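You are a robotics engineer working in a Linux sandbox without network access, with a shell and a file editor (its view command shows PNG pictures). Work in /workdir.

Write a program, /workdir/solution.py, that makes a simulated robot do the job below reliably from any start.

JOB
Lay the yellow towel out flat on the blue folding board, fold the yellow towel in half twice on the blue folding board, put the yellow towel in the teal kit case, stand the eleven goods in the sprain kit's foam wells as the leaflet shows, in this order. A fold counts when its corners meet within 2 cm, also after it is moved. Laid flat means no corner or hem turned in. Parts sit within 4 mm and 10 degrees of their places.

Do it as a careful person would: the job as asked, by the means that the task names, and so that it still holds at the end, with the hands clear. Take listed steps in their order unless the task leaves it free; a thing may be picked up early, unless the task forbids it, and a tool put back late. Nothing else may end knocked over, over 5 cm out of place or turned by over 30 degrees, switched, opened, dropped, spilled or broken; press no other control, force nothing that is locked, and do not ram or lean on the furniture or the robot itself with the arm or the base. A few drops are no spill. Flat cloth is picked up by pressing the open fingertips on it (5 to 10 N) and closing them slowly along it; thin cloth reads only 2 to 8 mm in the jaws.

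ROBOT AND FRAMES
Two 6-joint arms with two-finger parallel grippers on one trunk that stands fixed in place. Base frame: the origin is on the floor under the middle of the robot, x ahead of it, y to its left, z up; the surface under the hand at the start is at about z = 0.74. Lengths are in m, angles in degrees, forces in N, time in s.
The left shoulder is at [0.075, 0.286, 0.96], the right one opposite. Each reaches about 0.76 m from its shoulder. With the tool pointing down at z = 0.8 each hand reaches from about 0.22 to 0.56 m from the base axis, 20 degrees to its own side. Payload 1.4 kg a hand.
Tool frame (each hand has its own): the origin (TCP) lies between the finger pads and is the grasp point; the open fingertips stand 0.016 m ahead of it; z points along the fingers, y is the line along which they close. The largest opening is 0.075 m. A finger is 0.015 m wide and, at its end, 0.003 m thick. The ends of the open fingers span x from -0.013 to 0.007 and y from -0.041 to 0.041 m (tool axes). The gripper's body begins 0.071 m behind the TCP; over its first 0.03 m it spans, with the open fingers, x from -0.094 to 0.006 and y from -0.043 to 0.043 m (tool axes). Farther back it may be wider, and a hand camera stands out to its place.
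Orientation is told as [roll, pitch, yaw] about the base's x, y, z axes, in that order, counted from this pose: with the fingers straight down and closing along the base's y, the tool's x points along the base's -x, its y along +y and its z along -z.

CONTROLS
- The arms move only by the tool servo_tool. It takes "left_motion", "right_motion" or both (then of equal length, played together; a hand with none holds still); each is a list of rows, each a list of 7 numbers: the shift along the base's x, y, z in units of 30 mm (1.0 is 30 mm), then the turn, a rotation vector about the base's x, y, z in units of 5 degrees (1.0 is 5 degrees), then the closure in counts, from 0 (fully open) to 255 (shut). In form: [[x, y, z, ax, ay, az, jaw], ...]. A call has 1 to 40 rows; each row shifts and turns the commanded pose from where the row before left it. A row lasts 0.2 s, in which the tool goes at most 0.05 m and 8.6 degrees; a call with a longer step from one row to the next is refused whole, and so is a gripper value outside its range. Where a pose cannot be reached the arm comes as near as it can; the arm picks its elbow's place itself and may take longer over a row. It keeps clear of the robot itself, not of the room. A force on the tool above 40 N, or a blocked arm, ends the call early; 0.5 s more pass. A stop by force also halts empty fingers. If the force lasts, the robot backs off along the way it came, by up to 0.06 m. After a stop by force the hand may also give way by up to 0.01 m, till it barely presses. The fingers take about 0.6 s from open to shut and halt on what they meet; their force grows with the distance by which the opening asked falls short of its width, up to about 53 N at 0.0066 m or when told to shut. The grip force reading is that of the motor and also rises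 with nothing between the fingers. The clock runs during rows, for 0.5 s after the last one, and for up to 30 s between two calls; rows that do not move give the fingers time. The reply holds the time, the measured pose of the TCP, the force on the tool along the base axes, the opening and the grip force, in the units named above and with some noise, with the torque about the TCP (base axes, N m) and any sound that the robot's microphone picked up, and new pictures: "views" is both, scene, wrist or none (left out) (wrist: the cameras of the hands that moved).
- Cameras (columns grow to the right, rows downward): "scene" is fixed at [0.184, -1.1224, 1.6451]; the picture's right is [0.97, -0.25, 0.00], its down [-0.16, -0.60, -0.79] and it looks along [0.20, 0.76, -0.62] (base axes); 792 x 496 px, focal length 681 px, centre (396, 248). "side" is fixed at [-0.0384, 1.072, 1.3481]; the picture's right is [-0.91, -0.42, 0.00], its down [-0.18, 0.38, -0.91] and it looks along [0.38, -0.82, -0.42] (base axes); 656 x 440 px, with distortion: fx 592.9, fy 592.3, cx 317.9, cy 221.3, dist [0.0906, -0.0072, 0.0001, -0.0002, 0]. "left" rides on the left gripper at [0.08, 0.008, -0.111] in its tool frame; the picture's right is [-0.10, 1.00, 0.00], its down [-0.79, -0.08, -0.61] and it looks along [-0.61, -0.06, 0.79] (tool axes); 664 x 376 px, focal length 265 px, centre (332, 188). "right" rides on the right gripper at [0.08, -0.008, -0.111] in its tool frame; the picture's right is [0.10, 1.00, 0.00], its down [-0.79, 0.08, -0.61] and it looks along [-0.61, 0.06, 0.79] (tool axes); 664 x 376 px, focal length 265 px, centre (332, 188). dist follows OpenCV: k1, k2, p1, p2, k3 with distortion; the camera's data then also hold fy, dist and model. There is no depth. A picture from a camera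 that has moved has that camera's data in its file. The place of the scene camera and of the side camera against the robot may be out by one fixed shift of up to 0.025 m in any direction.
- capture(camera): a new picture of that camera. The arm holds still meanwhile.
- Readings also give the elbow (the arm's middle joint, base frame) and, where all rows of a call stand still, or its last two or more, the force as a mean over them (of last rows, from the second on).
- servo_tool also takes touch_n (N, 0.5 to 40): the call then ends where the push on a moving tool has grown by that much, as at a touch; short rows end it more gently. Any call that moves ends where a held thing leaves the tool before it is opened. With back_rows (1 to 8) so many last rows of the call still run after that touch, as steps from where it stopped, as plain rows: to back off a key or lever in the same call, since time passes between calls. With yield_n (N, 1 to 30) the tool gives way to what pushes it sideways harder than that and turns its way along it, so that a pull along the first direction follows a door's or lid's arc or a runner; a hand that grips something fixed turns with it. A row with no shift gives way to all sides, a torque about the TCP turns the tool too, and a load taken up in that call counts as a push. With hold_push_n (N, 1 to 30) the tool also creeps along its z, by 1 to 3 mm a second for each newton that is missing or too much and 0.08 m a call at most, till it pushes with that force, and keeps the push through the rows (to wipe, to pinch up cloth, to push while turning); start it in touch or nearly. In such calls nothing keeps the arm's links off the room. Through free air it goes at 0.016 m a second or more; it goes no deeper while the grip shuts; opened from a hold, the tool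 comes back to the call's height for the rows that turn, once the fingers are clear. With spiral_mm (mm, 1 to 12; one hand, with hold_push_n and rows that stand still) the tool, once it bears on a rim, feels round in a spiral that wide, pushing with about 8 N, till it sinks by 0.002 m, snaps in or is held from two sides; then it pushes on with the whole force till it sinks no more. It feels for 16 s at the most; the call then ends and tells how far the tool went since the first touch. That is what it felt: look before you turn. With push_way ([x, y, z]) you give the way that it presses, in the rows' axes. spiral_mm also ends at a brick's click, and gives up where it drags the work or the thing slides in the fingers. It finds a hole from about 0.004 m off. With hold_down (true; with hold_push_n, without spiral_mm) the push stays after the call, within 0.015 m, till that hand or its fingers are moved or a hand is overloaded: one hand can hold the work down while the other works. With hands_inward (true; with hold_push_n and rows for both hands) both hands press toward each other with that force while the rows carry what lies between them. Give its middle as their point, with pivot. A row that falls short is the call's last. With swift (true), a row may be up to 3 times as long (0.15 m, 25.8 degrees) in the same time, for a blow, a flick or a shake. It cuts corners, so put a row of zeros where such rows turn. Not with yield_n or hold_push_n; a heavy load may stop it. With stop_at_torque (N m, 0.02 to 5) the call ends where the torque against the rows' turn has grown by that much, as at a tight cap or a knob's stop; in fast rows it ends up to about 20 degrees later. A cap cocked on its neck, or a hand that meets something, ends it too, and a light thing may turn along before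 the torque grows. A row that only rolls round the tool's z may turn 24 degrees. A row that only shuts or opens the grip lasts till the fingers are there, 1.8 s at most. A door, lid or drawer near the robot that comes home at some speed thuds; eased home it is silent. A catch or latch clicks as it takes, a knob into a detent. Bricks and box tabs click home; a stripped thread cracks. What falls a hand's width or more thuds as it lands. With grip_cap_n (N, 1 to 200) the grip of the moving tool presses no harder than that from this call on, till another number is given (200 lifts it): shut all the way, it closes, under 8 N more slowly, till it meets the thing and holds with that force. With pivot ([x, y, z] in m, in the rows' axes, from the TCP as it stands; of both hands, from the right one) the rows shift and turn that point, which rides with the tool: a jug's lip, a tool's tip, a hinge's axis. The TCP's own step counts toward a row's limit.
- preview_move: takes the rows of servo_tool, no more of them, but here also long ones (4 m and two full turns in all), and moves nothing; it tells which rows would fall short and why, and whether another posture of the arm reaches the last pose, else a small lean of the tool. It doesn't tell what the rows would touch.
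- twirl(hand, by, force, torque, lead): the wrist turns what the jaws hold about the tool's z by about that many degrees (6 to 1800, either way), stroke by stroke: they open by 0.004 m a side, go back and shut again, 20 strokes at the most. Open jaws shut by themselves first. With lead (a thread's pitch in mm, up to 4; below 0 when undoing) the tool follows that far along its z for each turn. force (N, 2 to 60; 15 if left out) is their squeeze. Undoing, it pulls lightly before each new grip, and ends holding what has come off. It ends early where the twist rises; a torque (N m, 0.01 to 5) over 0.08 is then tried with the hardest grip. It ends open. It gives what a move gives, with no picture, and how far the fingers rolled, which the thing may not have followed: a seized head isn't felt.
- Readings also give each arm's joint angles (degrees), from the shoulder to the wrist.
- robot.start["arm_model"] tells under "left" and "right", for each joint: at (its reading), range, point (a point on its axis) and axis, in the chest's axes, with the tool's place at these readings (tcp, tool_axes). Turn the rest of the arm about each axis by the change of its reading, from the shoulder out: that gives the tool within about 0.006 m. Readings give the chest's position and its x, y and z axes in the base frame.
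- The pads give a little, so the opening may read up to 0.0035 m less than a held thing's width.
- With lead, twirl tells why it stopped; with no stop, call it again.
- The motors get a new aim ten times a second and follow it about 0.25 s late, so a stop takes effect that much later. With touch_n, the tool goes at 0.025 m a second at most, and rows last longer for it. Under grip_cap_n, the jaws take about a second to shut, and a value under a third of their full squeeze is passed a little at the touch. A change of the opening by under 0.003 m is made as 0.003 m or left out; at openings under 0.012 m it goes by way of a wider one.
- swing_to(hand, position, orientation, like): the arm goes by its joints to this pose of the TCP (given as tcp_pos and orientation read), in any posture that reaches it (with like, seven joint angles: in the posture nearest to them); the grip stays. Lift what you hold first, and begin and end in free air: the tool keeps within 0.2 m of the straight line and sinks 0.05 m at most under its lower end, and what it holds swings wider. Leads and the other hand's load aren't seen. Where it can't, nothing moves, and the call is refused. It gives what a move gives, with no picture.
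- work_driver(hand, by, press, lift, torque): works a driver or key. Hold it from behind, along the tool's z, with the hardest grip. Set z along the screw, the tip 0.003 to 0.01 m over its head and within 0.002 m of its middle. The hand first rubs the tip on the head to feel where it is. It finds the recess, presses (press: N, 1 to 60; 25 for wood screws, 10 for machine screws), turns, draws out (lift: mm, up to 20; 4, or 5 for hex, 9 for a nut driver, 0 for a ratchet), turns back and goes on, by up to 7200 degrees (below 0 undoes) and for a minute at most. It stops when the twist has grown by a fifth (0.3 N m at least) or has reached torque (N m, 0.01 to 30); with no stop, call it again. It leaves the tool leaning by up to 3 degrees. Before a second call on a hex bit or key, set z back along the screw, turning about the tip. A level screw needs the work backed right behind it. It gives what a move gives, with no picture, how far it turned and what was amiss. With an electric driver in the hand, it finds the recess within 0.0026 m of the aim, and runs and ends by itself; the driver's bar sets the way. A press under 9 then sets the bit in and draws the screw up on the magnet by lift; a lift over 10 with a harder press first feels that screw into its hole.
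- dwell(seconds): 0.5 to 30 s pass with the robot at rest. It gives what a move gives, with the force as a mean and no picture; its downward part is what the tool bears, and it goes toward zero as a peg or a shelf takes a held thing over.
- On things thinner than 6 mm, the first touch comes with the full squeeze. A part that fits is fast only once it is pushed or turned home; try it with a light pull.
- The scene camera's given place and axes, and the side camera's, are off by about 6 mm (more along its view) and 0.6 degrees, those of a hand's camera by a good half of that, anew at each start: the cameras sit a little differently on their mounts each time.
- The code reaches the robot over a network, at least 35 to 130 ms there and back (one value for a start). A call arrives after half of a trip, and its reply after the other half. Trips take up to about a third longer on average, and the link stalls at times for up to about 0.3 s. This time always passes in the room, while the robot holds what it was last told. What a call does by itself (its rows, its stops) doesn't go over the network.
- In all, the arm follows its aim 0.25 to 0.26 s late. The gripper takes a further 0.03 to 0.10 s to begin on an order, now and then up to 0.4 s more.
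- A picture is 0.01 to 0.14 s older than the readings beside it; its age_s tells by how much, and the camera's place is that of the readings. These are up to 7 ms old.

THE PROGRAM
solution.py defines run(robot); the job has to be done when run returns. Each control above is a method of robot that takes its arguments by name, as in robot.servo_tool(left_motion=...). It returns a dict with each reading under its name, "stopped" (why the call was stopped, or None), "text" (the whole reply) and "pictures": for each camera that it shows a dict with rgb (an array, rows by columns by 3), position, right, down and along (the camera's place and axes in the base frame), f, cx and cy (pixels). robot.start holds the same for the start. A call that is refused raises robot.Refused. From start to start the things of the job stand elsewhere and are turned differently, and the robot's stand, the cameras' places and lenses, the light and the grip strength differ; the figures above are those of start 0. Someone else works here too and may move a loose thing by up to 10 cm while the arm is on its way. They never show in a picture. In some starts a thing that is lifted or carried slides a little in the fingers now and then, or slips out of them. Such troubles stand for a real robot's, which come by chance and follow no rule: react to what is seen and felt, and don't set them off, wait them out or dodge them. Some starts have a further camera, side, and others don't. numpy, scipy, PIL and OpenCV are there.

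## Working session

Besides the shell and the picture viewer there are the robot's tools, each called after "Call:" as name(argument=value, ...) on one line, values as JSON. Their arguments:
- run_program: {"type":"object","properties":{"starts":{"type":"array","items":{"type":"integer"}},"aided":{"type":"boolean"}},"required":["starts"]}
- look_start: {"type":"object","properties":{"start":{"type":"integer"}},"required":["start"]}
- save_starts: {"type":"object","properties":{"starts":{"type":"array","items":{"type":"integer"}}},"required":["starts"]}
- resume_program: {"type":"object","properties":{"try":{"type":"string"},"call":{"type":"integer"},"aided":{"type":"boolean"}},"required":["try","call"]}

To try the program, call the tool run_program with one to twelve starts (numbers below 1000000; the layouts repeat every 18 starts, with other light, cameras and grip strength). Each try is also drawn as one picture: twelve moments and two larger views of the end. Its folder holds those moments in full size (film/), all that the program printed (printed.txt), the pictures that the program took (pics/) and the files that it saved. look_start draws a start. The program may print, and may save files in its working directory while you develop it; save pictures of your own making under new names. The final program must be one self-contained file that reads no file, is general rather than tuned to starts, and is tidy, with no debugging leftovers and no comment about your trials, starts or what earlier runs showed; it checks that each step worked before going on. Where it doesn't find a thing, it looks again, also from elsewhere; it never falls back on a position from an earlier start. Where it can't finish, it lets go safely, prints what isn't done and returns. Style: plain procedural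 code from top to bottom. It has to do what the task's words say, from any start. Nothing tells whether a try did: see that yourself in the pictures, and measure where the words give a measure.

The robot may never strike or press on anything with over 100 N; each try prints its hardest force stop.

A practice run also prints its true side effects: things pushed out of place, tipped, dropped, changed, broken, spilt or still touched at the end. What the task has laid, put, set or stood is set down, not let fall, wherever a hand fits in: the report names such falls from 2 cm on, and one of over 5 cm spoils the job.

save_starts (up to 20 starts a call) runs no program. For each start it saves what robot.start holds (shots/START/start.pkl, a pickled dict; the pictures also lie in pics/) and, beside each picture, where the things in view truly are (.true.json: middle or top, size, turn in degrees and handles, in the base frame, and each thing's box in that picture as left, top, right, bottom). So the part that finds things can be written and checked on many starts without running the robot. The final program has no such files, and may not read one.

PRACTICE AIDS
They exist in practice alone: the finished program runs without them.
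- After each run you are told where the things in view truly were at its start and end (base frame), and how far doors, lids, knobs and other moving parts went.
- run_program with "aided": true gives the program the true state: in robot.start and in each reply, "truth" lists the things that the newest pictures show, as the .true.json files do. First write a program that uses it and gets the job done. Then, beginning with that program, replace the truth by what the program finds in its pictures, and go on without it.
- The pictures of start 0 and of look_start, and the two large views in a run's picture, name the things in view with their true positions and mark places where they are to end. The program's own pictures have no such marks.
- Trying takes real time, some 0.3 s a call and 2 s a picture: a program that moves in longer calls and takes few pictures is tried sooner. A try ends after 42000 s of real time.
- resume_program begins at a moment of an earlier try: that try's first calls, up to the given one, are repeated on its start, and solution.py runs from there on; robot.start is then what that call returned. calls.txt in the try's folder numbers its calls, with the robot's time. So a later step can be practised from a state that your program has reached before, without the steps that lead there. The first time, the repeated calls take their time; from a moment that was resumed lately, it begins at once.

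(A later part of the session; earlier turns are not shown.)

View /workdir/tmp/sc0.png

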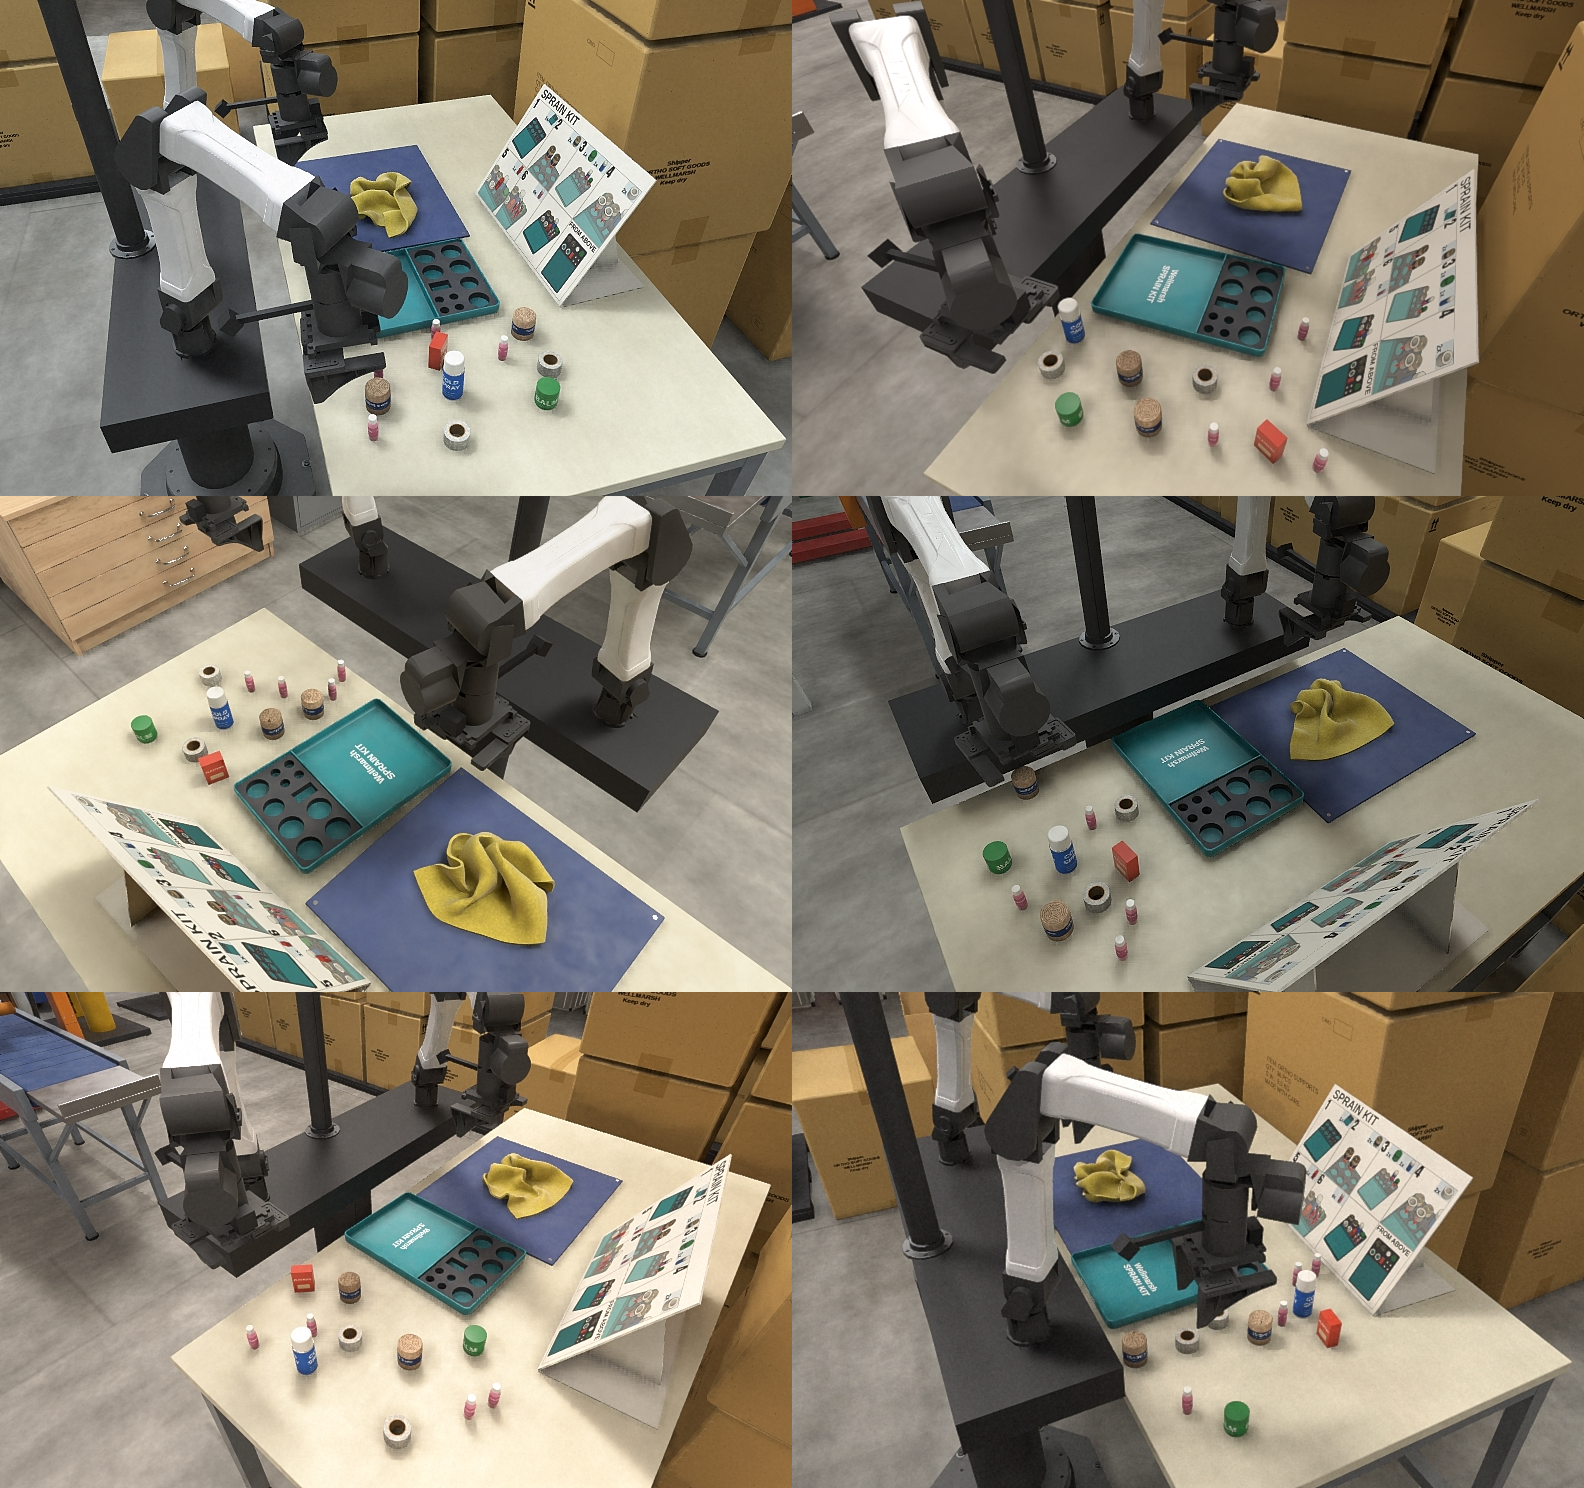

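View /workdir/tmp/sc1.png

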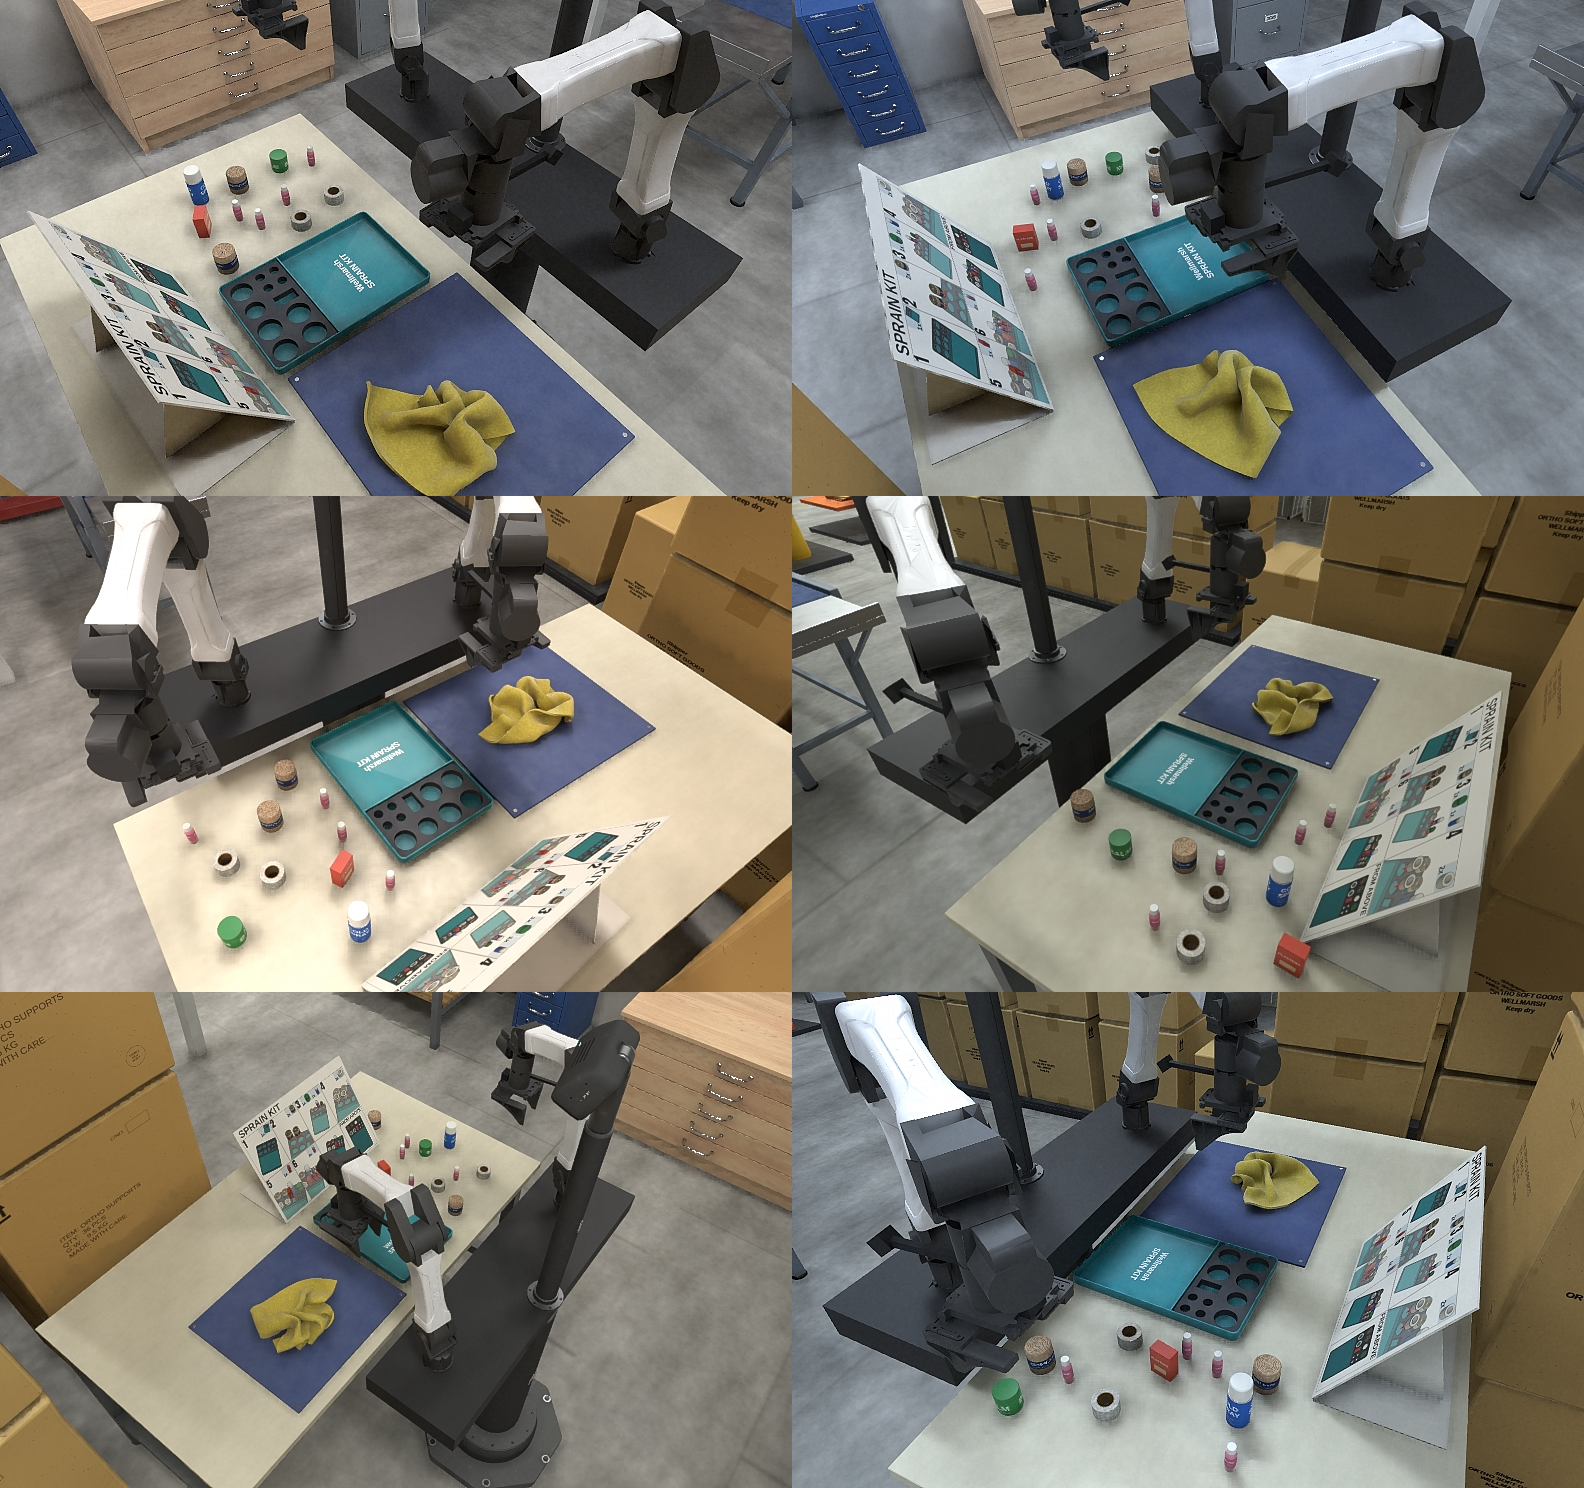

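View /workdir/tmp/sc2.png

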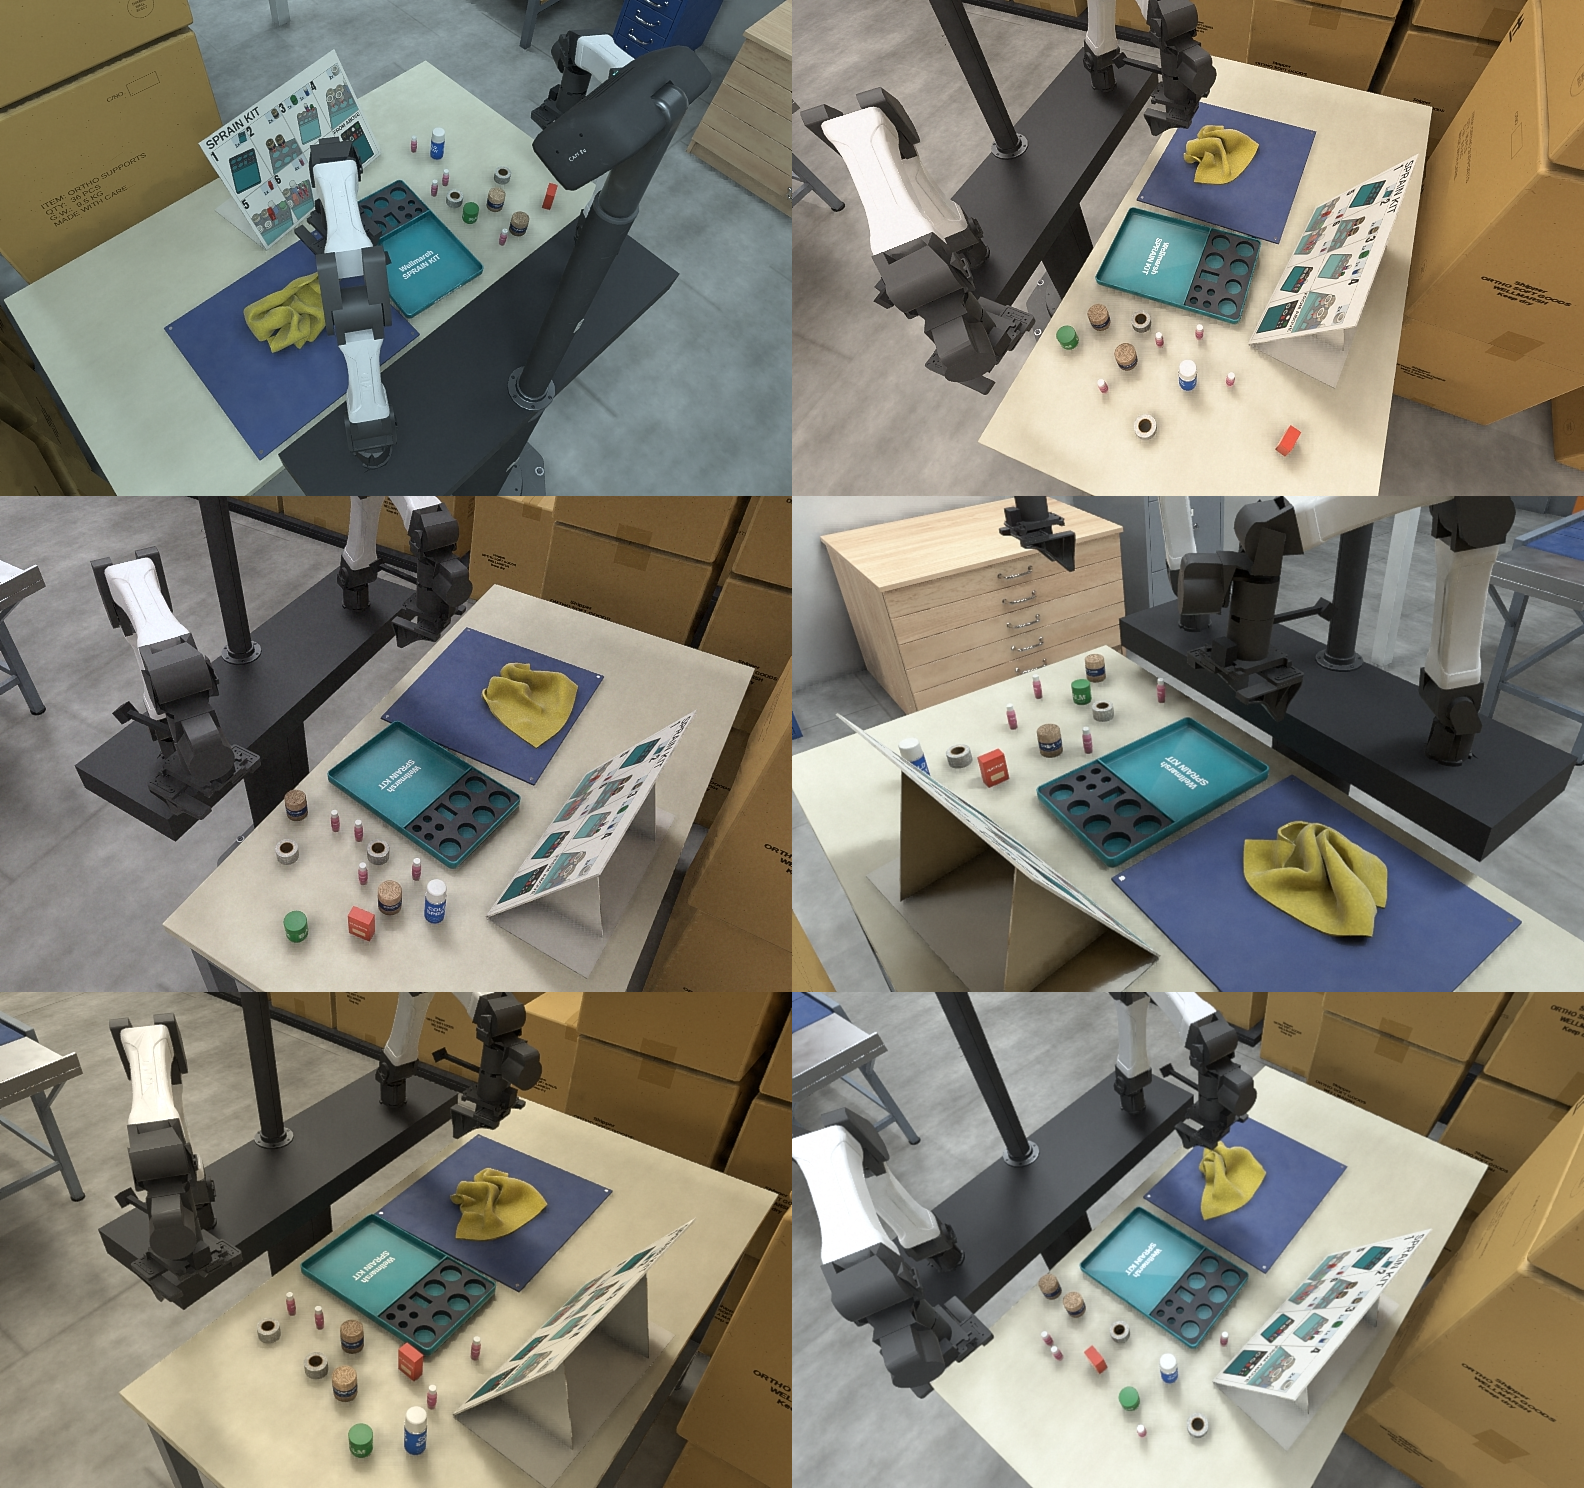

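```bash
cd /workdir; cat > tmp/stats.py <<'E'
import json,pickle,glob,numpy as np
for s in range(18):
    st=pickle.load(open(f'shots/{s}/start.pkl','rb'))
    T={}
    for f in glob.glob(f'shots/{s}/pics/*.true.json'):
        for t in json.load(open(f))['things']:
            k=(t['name'],tuple(t.get('centre',t.get('top'))))
            T[k]=t
    print('==',s,list(st['pictures']), st['left_tcp_pos'],st['right_tcp_pos'],st['chest position'], [(c,p['rgb'].shape[:2],round(p['f']),'dist' in p) for c,p in st['pictures'].items()])
    for k,t in T.items():
        if 'towel' in k[0]: print('  towel',t['centre'],t['own_corners'],t['lies_open'],t['top_z'])
        elif 'board' in k[0] or 'case' in k[0]: print('  ',{a:b for a,b in t.items() if a!='box'})
    print('  ',[(k[0].split()[-1],k[1][:2]) for k,t in T.items() if not any(w in k[0] for w in('towel','board','case'))])
E
python3 tmp/stats.py
python3 -c "
from PIL import Image
a=Image.open('shots/0/pics/000_scene.png').crop((460,70,680,320)).resize((880,1000),Image.LANCZOS)
b=Image.open('shots/5/pics/000_scene.png').crop((480,80,700,330)).resize((880,1000),Image.LANCZOS)
W=Image.new('RGB',(1760,1000));W.paste(a,(0,0));W.paste(b,(880,0));W.save('tmp/a.png')"
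```

```text
== 0 ['scene', 'right', 'left', 'side'] [0.263, 0.064, 0.9657] [0.2347, -0.4973, 0.9614] [-0.0001, -0.0002, 0.9601] [('scene', (496, 792), 681, False), ('right', (376, 664), 265, False), ('left', (376, 664), 265, False), ('side', (440, 656), 593, True)]
  towel [0.484, 0.161, 0.764] [[0.491, 0.249, 0.749], [0.431, 0.143, 0.748], [0.468, 0.025, 0.749], [0.57, 0.229, 0.75]] 0.35 0.798
   {'name': 'blue folding board', 'top': [0.455, 0.2, 0.746], 'size': [0.416, 0.376], 'yaw': -90.0}
   {'name': 'teal kit case', 'top': [0.385, -0.151, 0.744], 'size': [0.212, 0.204], 'yaw': -89.0}
   {'name': 'teal kit case', 'centre': [0.447, -0.149, 0.752], 'size': [0.222, 0.338, 0.024], 'yaw': -89.0, 'tilt': 0, 'foot_top_z': [0.74, 0.764]}
   [('bandage', (0.335, -0.411)), ('bandage', (0.637, -0.318)), ('can', (0.465, -0.419)), ('jar', (0.61, -0.478)), ('roll', (0.647, -0.413)), ('roll', (0.44, -0.511)), ('box', (0.462, -0.343)), ('vial', (0.474, -0.294)), ('vial', (0.349, -0.358)), ('vial', (0.577, -0.366)), ('vial', (0.313, -0.471))]
== 1 ['scene', 'right', 'left', 'side'] [0.302, 0.1407, 1.01] [0.2562, -0.4698, 0.9603] [-0.0, 0.0, 0.9599] [('scene', (496, 792), 489, False), ('right', (376, 664), 265, False), ('left', (376, 664), 265, False), ('side', (440, 656), 494, True)]
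  towel [0.399, 0.265, 0.766] [[0.364, 0.347, 0.749], [0.363, 0.227, 0.75], [0.472, 0.271, 0.754], [0.417, 0.357, 0.749]] 0.38 0.808
   {'name': 'blue folding board', 'top': [0.405, 0.25, 0.746], 'size': [0.416, 0.376], 'yaw': -90.0}
   {'name': 'teal kit case', 'top': [0.328, -0.118, 0.744], 'size': [0.212, 0.204], 'yaw': -83.0}
   {'name': 'teal kit case', 'centre': [0.39, -0.111, 0.752], 'size': [0.222, 0.338, 0.024], 'yaw': -83.0, 'tilt': 0, 'foot_top_z': [0.74, 0.764]}
   [('bandage', (0.376, -0.329)), ('bandage', (0.446, -0.394)), ('can', (0.242, -0.299)), ('jar', (0.326, -0.433)), ('roll', (0.495, -0.287)), ('roll', (0.246, -0.373)), ('box', (0.629, -0.352)), ('vial', (0.619, -0.125)), ('vial', (0.704, -0.347)), ('vial', (0.548, -0.377)), ('vial', (0.604, -0.246))]
== 2 ['scene', 'right', 'left', 'side'] [0.3317, 0.2205, 0.9639] [0.2832, -0.4285, 0.9856] [-0.0001, 0.0, 0.9601] [('scene', (496, 792), 607, False), ('right', (376, 664), 265, False), ('left', (376, 664), 265, False), ('side', (440, 656), 511, True)]
  towel [0.408, 0.326, 0.767] [[0.359, 0.409, 0.749], [0.38, 0.289, 0.749], [0.486, 0.227, 0.749], [0.434, 0.409, 0.749]] 0.35 0.813
   {'name': 'blue folding board', 'top': [0.455, 0.35, 0.746], 'size': [0.416, 0.376], 'yaw': -90.0}
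   {'name': 'teal kit case', 'top': [0.376, 0.015, 0.744], 'size': [0.212, 0.204], 'yaw': -95.0}
   {'name': 'teal kit case', 'centre': [0.439, 0.009, 0.752], 'size': [0.222, 0.338, 0.024], 'yaw': -95.0, 'tilt': 0, 'foot_top_z': [0.74, 0.764]}
   [('bandage', (0.456, -0.177)), ('bandage', (0.367, -0.161)), ('can', (0.51, -0.264)), ('jar', (0.635, -0.343)), ('roll', (0.593, -0.239)), ('roll', (0.457, -0.386)), ('box', (0.597, -0.166)), ('vial', (0.264, -0.191)), ('vial', (0.38, -0.24)), ('vial', (0.313, -0.164)), ('vial', (0.417, -0.301))]
== 3 ['scene', 'right', 'left', 'side'] [0.2966, 0.2648, 0.9623] [0.3084, -0.3059, 0.959] [-0.0, 0.0, 0.9601] [('scene', (496, 792), 545, False), ('right', (376, 664), 265, False), ('left', (376, 664), 265, False), ('side', (440, 656), 480, True)]
  towel [0.337, 0.341, 0.763] [[0.314, 0.432, 0.749], [0.291, 0.312, 0.748], [0.392, 0.185, 0.749], [0.41, 0.408, 0.749]] 0.43 0.801
   {'name': 'blue folding board', 'top': [0.355, 0.35, 0.746], 'size': [0.416, 0.376], 'yaw': -90.0}
   {'name': 'teal kit case', 'top': [0.257, 0.024, 0.744], 'size': [0.212, 0.204], 'yaw': -89.0}
   {'name': 'teal kit case', 'centre': [0.319, 0.025, 0.752], 'size': [0.222, 0.338, 0.024], 'yaw': -89.0, 'tilt': 0, 'foot_top_z': [0.74, 0.764]}
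   [('bandage', (0.177, -0.277)), ('bandage', (0.466, -0.339)), ('can', (0.368, -0.284)), ('jar', (0.306, -0.375)), ('roll', (0.456, -0.27)), ('roll', (0.324, -0.145)), ('box', (0.433, -0.204)), ('vial', (0.319, -0.212)), ('vial', (0.515, -0.24)), ('vial', (0.556, -0.28)), ('vial', (0.399, -0.372))]
== 4 ['scene', 'right', 'left', 'side'] [0.3256, 0.0907, 0.964] [0.2463, -0.4789, 0.9598] [-0.0001, 0.0, 0.9599] [('scene', (496, 792), 472, False), ('right', (376, 664), 265, False), ('left', (376, 664), 265, False), ('side', (440, 656), 593, True)]
  towel [0.395, 0.272, 0.763] [[0.387, 0.357, 0.749], [0.334, 0.247, 0.749], [0.462, 0.127, 0.749], [0.454, 0.323, 0.749]] 0.46 0.807
   {'name': 'blue folding board', 'top': [0.405, 0.25, 0.746], 'size': [0.416, 0.376], 'yaw': -90.0}
   {'name': 'teal kit case', 'top': [0.306, -0.077, 0.744], 'size': [0.212, 0.204], 'yaw': -92.0}
   {'name': 'teal kit case', 'centre': [0.369, -0.079, 0.752], 'size': [0.222, 0.338, 0.024], 'yaw': -92.0, 'tilt': 0, 'foot_top_z': [0.74, 0.764]}
   [('bandage', (0.325, -0.295)), ('bandage', (0.508, -0.339)), ('can', (0.382, -0.46)), ('jar', (0.579, -0.245)), ('roll', (0.578, -0.456)), ('roll', (0.403, -0.375)), ('box', (0.239, -0.337)), ('vial', (0.337, -0.406)), ('vial', (0.277, -0.49)), ('vial', (0.662, -0.318)), ('vial', (0.643, -0.359))]
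== 5 ['scene', 'right', 'left', 'side'] [0.2624, 0.0755, 0.9927] [0.2486, -0.4823, 0.9958] [-0.0, -0.0001, 0.9601] [('scene', (496, 792), 681, False), ('right', (376, 664), 265, False), ('left', (376, 664), 265, False), ('side', (440, 656), 524, True)]
  towel [0.378, 0.231, 0.763] [[0.373, 0.321, 0.749], [0.329, 0.204, 0.749], [0.368, 0.112, 0.772], [0.458, 0.285, 0.749]] 0.34 0.798
   {'name': 'blue folding board', 'top': [0.405, 0.2, 0.746], 'size': [0.416, 0.376], 'yaw': -90.0}
   {'name': 'teal kit case', 'top': [0.312, -0.127, 0.744], 'size': [0.212, 0.204], 'yaw': -90.0}
   {'name': 'teal kit case', 'centre': [0.375, -0.127, 0.752], 'size': [0.222, 0.338, 0.024], 'yaw': -90.0, 'tilt': 0, 'foot_top_z': [0.74, 0.764]}
   [('bandage', (0.223, -0.321)), ('bandage', (0.442, -0.366)), ('can', (0.548, -0.344)), ('jar', (0.308, -0.521)), ('roll', (0.318, -0.329)), ('roll', (0.393, -0.298)), ('box', (0.549, -0.423)), ('vial', (0.255, -0.459)), ('vial', (0.497, -0.354)), ('vial', (0.583, -0.271)), ('vial', (0.632, -0.263))]
== 6 ['scene', 'right', 'left', 'side'] [0.3327, 0.2126, 0.9873] [0.2768, -0.4452, 1.0084] [0.0, -0.0, 0.96] [('scene', (496, 792), 584, False), ('right', (376, 664), 265, False), ('left', (376, 664), 265, False), ('side', (440, 656), 593, True)]
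  towel [0.496, 0.319, 0.767] [[0.468, 0.394, 0.749], [0.47, 0.284, 0.749], [0.556, 0.2, 0.796], [0.539, 0.406, 0.749]] 0.37 0.81
   {'name': 'blue folding board', 'top': [0.455, 0.3, 0.746], 'size': [0.416, 0.376], 'yaw': -90.0}
   {'name': 'teal kit case', 'top': [0.424, -0.032, 0.744], 'size': [0.212, 0.204], 'yaw': -90.0}
   {'name': 'teal kit case', 'centre': [0.487, -0.032, 0.752], 'size': [0.222, 0.338, 0.024], 'yaw': -90.0, 'tilt': 0, 'foot_top_z': [0.74, 0.764]}
   [('bandage', (0.486, -0.387)), ('bandage', (0.61, -0.195)), ('can', (0.571, -0.401)), ('jar', (0.379, -0.392)), ('roll', (0.435, -0.207)), ('roll', (0.338, -0.23)), ('box', (0.603, -0.313)), ('vial', (0.314, -0.359)), ('vial', (0.506, -0.25)), ('vial', (0.53, -0.301)), ('vial', (0.427, -0.281))]
== 7 ['scene', 'right', 'left', 'side'] [0.299, 0.261, 1.0104] [0.2925, -0.4061, 0.9599] [0.0001, 0.0002, 0.9601] [('scene', (496, 792), 567, False), ('right', (376, 664), 265, False), ('left', (376, 664), 265, False), ('side', (440, 656), 593, True)]
  towel [0.38, 0.325, 0.766] [[0.336, 0.399, 0.749], [0.36, 0.285, 0.748], [0.507, 0.227, 0.749], [0.407, 0.406, 0.749]] 0.41 0.817
   {'name': 'blue folding board', 'top': [0.355, 0.35, 0.746], 'size': [0.416, 0.376], 'yaw': -90.0}
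   {'name': 'teal kit case', 'top': [0.284, 0.028, 0.744], 'size': [0.212, 0.204], 'yaw': -90.0}
   {'name': 'teal kit case', 'centre': [0.347, 0.028, 0.752], 'size': [0.222, 0.338, 0.024], 'yaw': -90.0, 'tilt': 0, 'foot_top_z': [0.74, 0.764]}
   [('bandage', (0.25, -0.212)), ('bandage', (0.402, -0.32)), ('can', (0.465, -0.296)), ('jar', (0.314, -0.315)), ('roll', (0.436, -0.15)), ('roll', (0.214, -0.31)), ('box', (0.566, -0.17)), ('vial', (0.294, -0.134)), ('vial', (0.59, -0.059)), ('vial', (0.511, -0.291)), ('vial', (0.512, -0.169))]
== 8 ['scene', 'right', 'left', 'side'] [0.3176, 0.1104, 0.9649] [0.2599, -0.464, 0.9607] [0.0, -0.0001, 0.9599] [('scene', (496, 792), 530, False), ('right', (376, 664), 265, False), ('left', (376, 664), 265, False), ('side', (440, 656), 512, True)]
  towel [0.353, 0.254, 0.764] [[0.352, 0.348, 0.749], [0.3, 0.232, 0.749], [0.345, 0.116, 0.749], [0.429, 0.313, 0.749]] 0.34 0.799
   {'name': 'blue folding board', 'top': [0.355, 0.25, 0.746], 'size': [0.416, 0.376], 'yaw': -90.0}
   {'name': 'teal kit case', 'top': [0.275, -0.091, 0.744], 'size': [0.212, 0.204], 'yaw': -89.0}
   {'name': 'teal kit case', 'centre': [0.337, -0.09, 0.752], 'size': [0.222, 0.338, 0.024], 'yaw': -89.0, 'tilt': 0, 'foot_top_z': [0.74, 0.764]}
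   [('bandage', (0.226, -0.282)), ('bandage', (0.297, -0.349)), ('can', (0.568, -0.32)), ('jar', (0.461, -0.493)), ('roll', (0.334, -0.453)), ('roll', (0.401, -0.396)), ('box', (0.465, -0.293)), ('vial', (0.318, -0.246)), ('vial', (0.4, -0.255)), ('vial', (0.528, -0.235)), ('vial', (0.25, -0.485))]
== 9 ['scene', 'right', 'left', 'side'] [0.306, 0.1362, 0.9639] [0.266, -0.4495, 0.961] [0.0, 0.0, 0.9601] [('scene', (496, 792), 479, False), ('right', (376, 664), 265, False), ('left', (376, 664), 265, False), ('side', (440, 656), 593, True)]
  towel [0.484, 0.253, 0.764] [[0.482, 0.336, 0.749], [0.431, 0.223, 0.749], [0.489, 0.122, 0.753], [0.547, 0.31, 0.749]] 0.35 0.802
   {'name': 'blue folding board', 'top': [0.455, 0.3, 0.746], 'size': [0.416, 0.376], 'yaw': -90.0}
   {'name': 'teal kit case', 'top': [0.365, -0.081, 0.744], 'size': [0.212, 0.204], 'yaw': -89.0}
   {'name': 'teal kit case', 'centre': [0.427, -0.08, 0.752], 'size': [0.222, 0.338, 0.024], 'yaw': -89.0, 'tilt': 0, 'foot_top_z': [0.74, 0.764]}
   [('bandage', (0.284, -0.276)), ('bandage', (0.505, -0.276)), ('can', (0.667, -0.255)), ('jar', (0.397, -0.31)), ('roll', (0.585, -0.31)), ('roll', (0.593, -0.402)), ('box', (0.724, -0.347)), ('vial', (0.688, -0.06)), ('vial', (0.564, -0.257)), ('vial', (0.656, -0.126)), ('vial', (0.526, -0.397))]
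== 10 ['scene', 'right', 'left', 'side'] [0.3433, 0.197, 0.9631] [0.2805, -0.4324, 0.9591] [-0.0, -0.0, 0.9601] [('scene', (496, 792), 681, False), ('right', (376, 664), 265, False), ('left', (376, 664), 265, False), ('side', (440, 656), 502, True)]
  towel [0.434, 0.375, 0.764] [[0.446, 0.458, 0.749], [0.378, 0.359, 0.748], [0.427, 0.231, 0.765], [0.513, 0.412, 0.75]] 0.4 0.808
   {'name': 'blue folding board', 'top': [0.455, 0.35, 0.746], 'size': [0.416, 0.376], 'yaw': -90.0}
   {'name': 'teal kit case', 'top': [0.391, 0.009, 0.744], 'size': [0.212, 0.204], 'yaw': -92.0}
   {'name': 'teal kit case', 'centre': [0.453, 0.007, 0.752], 'size': [0.222, 0.338, 0.024], 'yaw': -92.0, 'tilt': 0, 'foot_top_z': [0.74, 0.764]}
   [('bandage', (0.329, -0.176)), ('bandage', (0.737, -0.314)), ('can', (0.495, -0.386)), ('jar', (0.537, -0.314)), ('roll', (0.42, -0.219)), ('roll', (0.343, -0.346)), ('box', (0.573, -0.155)), ('vial', (0.486, -0.174)), ('vial', (0.58, -0.253)), ('vial', (0.398, -0.281)), ('vial', (0.597, -0.301))]
== 11 ['scene', 'right', 'left', 'side'] [0.3063, 0.1328, 0.964] [0.2715, -0.4416, 0.9608] [-0.0002, -0.0, 0.9601] [('scene', (496, 792), 528, False), ('right', (376, 664), 265, False), ('left', (376, 664), 265, False), ('side', (440, 656), 593, True)]
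  towel [0.378, 0.362, 0.763] [[0.383, 0.45, 0.749], [0.322, 0.344, 0.748], [0.375, 0.213, 0.773], [0.442, 0.389, 0.749]] 0.41 0.806
   {'name': 'blue folding board', 'top': [0.355, 0.3, 0.746], 'size': [0.416, 0.376], 'yaw': -90.0}
   {'name': 'teal kit case', 'top': [0.261, -0.03, 0.744], 'size': [0.212, 0.204], 'yaw': -92.0}
   {'name': 'teal kit case', 'centre': [0.324, -0.032, 0.752], 'size': [0.222, 0.338, 0.024], 'yaw': -92.0, 'tilt': 0, 'foot_top_z': [0.74, 0.764]}
   [('bandage', (0.218, -0.318)), ('bandage', (0.558, -0.207)), ('can', (0.54, -0.282)), ('jar', (0.22, -0.401)), ('roll', (0.323, -0.216)), ('roll', (0.356, -0.347)), ('box', (0.404, -0.249)), ('vial', (0.274, -0.325)), ('vial', (0.556, -0.356)), ('vial', (0.424, -0.206)), ('vial', (0.482, -0.22))]
== 12 ['scene', 'right', 'left', 'side'] [0.3049, 0.1329, 1.0097] [0.2616, -0.4651, 0.9592] [-0.0001, -0.0001, 0.96] [('scene', (496, 792), 625, False), ('right', (376, 664), 265, False), ('left', (376, 664), 265, False), ('side', (440, 656), 582, True)]
  towel [0.428, 0.218, 0.764] [[0.422, 0.302, 0.749], [0.379, 0.187, 0.749], [0.433, 0.085, 0.76], [0.487, 0.279, 0.749]] 0.34 0.801
   {'name': 'blue folding board', 'top': [0.405, 0.25, 0.746], 'size': [0.416, 0.376], 'yaw': -90.0}
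   {'name': 'teal kit case', 'top': [0.353, -0.082, 0.744], 'size': [0.212, 0.204], 'yaw': -95.0}
   {'name': 'teal kit case', 'centre': [0.415, -0.088, 0.752], 'size': [0.222, 0.338, 0.024], 'yaw': -95.0, 'tilt': 0, 'foot_top_z': [0.74, 0.764]}
   [('bandage', (0.273, -0.335)), ('bandage', (0.363, -0.347)), ('can', (0.586, -0.354)), ('jar', (0.376, -0.271)), ('roll', (0.415, -0.428)), ('roll', (0.439, -0.279)), ('box', (0.281, -0.455)), ('vial', (0.497, -0.301)), ('vial', (0.64, -0.319)), ('vial', (0.27, -0.277)), ('vial', (0.49, -0.256))]
== 13 ['scene', 'right', 'left', 'side'] [0.3127, 0.1152, 0.9648] [0.2506, -0.4763, 0.9612] [0.0, -0.0001, 0.9599] [('scene', (496, 792), 455, False), ('right', (376, 664), 265, False), ('left', (376, 664), 265, False), ('side', (440, 656), 593, True)]
  towel [0.4, 0.268, 0.766] [[0.416, 0.35, 0.749], [0.349, 0.249, 0.748], [0.385, 0.146, 0.749], [0.476, 0.313, 0.75]] 0.37 0.809
   {'name': 'blue folding board', 'top': [0.455, 0.25, 0.746], 'size': [0.416, 0.376], 'yaw': -90.0}
   {'name': 'teal kit case', 'top': [0.381, -0.102, 0.744], 'size': [0.212, 0.204], 'yaw': -87.0}
   {'name': 'teal kit case', 'centre': [0.443, -0.098, 0.752], 'size': [0.222, 0.338, 0.024], 'yaw': -87.0, 'tilt': 0, 'foot_top_z': [0.74, 0.764]}
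   [('bandage', (0.428, -0.355)), ('bandage', (0.336, -0.297)), ('can', (0.56, -0.351)), ('jar', (0.295, -0.361)), ('roll', (0.42, -0.268)), ('roll', (0.518, -0.463)), ('box', (0.773, -0.393)), ('vial', (0.548, -0.252)), ('vial', (0.411, -0.426)), ('vial', (0.64, -0.323)), ('vial', (0.476, -0.298))]
== 14 ['scene', 'right', 'left', 'side'] [0.3022, 0.141, 0.9637] [0.2778, -0.4437, 1.0184] [0.0001, -0.0001, 0.9599] [('scene', (496, 792), 681, False), ('right', (376, 664), 265, False), ('left', (376, 664), 265, False), ('side', (440, 656), 593, True)]
  towel [0.513, 0.331, 0.762] [[0.508, 0.418, 0.749], [0.456, 0.305, 0.749], [0.606, 0.186, 0.749], [0.596, 0.384, 0.749]] 0.47 0.808
   {'name': 'blue folding board', 'top': [0.455, 0.3, 0.746], 'size': [0.416, 0.376], 'yaw': -90.0}
   {'name': 'teal kit case', 'top': [0.396, -0.038, 0.744], 'size': [0.212, 0.204], 'yaw': -100.0}
   {'name': 'teal kit case', 'centre': [0.458, -0.049, 0.752], 'size': [0.222, 0.338, 0.024], 'yaw': -100.0, 'tilt': 0, 'foot_top_z': [0.74, 0.764]}
   [('bandage', (0.277, -0.23)), ('bandage', (0.544, -0.308)), ('can', (0.62, -0.284)), ('jar', (0.439, -0.439)), ('roll', (0.468, -0.23)), ('roll', (0.325, -0.32)), ('box', (0.531, -0.378)), ('vial', (0.553, -0.232)), ('vial', (0.364, -0.221)), ('vial', (0.415, -0.216)), ('vial', (0.476, -0.292))]
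== 15 ['scene', 'right', 'left', 'side'] [0.2948, 0.1395, 0.9663] [0.2732, -0.4461, 1.0135] [0.0001, 0.0, 0.96] [('scene', (496, 792), 656, False), ('right', (376, 664), 265, False), ('left', (376, 664), 265, False), ('side', (440, 656), 593, True)]
  towel [0.308, 0.282, 0.765] [[0.291, 0.38, 0.749], [0.263, 0.255, 0.749], [0.355, 0.172, 0.763], [0.352, 0.377, 0.749]] 0.36 0.807
   {'name': 'blue folding board', 'top': [0.355, 0.3, 0.746], 'size': [0.416, 0.376], 'yaw': -90.0}
   {'name': 'teal kit case', 'top': [0.306, -0.038, 0.744], 'size': [0.212, 0.204], 'yaw': -89.0}
   {'name': 'teal kit case', 'centre': [0.369, -0.037, 0.752], 'size': [0.222, 0.338, 0.024], 'yaw': -89.0, 'tilt': 0, 'foot_top_z': [0.74, 0.764]}
   [('bandage', (0.45, -0.248)), ('bandage', (0.236, -0.427)), ('can', (0.673, -0.307)), ('jar', (0.31, -0.366)), ('roll', (0.593, -0.328)), ('roll', (0.31, -0.287)), ('box', (0.568, -0.234)), ('vial', (0.398, -0.203)), ('vial', (0.467, -0.367)), ('vial', (0.373, -0.437)), ('vial', (0.187, -0.257)), ('leaflet', (0.694, 0.048))]
== 16 ['scene', 'right', 'left', 'side'] [0.352, 0.1797, 0.9649] [0.2635, -0.459, 0.9632] [0.0002, 0.0, 0.96] [('scene', (496, 792), 676, False), ('right', (376, 664), 265, False), ('left', (376, 664), 265, False), ('side', (440, 656), 500, True)]
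  towel [0.397, 0.237, 0.763] [[0.407, 0.323, 0.749], [0.342, 0.221, 0.749], [0.408, 0.085, 0.749], [0.474, 0.287, 0.75]] 0.42 0.806
   {'name': 'blue folding board', 'top': [0.405, 0.25, 0.746], 'size': [0.416, 0.376], 'yaw': -90.0}
   {'name': 'teal kit case', 'top': [0.325, -0.089, 0.744], 'size': [0.212, 0.204], 'yaw': -92.0}
   {'name': 'teal kit case', 'centre': [0.388, -0.091, 0.752], 'size': [0.222, 0.338, 0.024], 'yaw': -92.0, 'tilt': 0, 'foot_top_z': [0.74, 0.764]}
   [('bandage', (0.426, -0.268)), ('bandage', (0.485, -0.353)), ('can', (0.642, -0.359)), ('jar', (0.577, -0.416)), ('roll', (0.413, -0.35)), ('roll', (0.289, -0.347)), ('box', (0.545, -0.248)), ('vial', (0.282, -0.282)), ('vial', (0.616, -0.149)), ('vial', (0.349, -0.273)), ('vial', (0.617, -0.281))]
== 17 ['scene', 'right', 'left', 'side'] [0.3228, 0.2303, 0.9627] [0.2855, -0.4182, 0.9861] [0.0001, -0.0, 0.96] [('scene', (496, 792), 471, False), ('right', (376, 664), 265, False), ('left', (376, 664), 265, False), ('side', (440, 656), 593, True)]
  towel [0.34, 0.33, 0.766] [[0.332, 0.404, 0.749], [0.307, 0.3, 0.749], [0.39, 0.175, 0.749], [0.413, 0.412, 0.75]] 0.38 0.806
   {'name': 'blue folding board', 'top': [0.405, 0.35, 0.746], 'size': [0.416, 0.376], 'yaw': -90.0}
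   {'name': 'teal kit case', 'top': [0.341, -0.005, 0.744], 'size': [0.212, 0.204], 'yaw': -89.0}
   {'name': 'teal kit case', 'centre': [0.404, -0.004, 0.752], 'size': [0.222, 0.338, 0.024], 'yaw': -89.0, 'tilt': 0, 'foot_top_z': [0.74, 0.764]}
   [('bandage', (0.228, -0.195)), ('bandage', (0.303, -0.193)), ('can', (0.564, -0.184)), ('jar', (0.534, -0.273)), ('roll', (0.671, -0.23)), ('roll', (0.422, -0.177)), ('box', (0.428, -0.256)), ('vial', (0.313, -0.285)), ('vial', (0.593, -0.305)), ('vial', (0.613, -0.059)), ('vial', (0.353, -0.295))]
```

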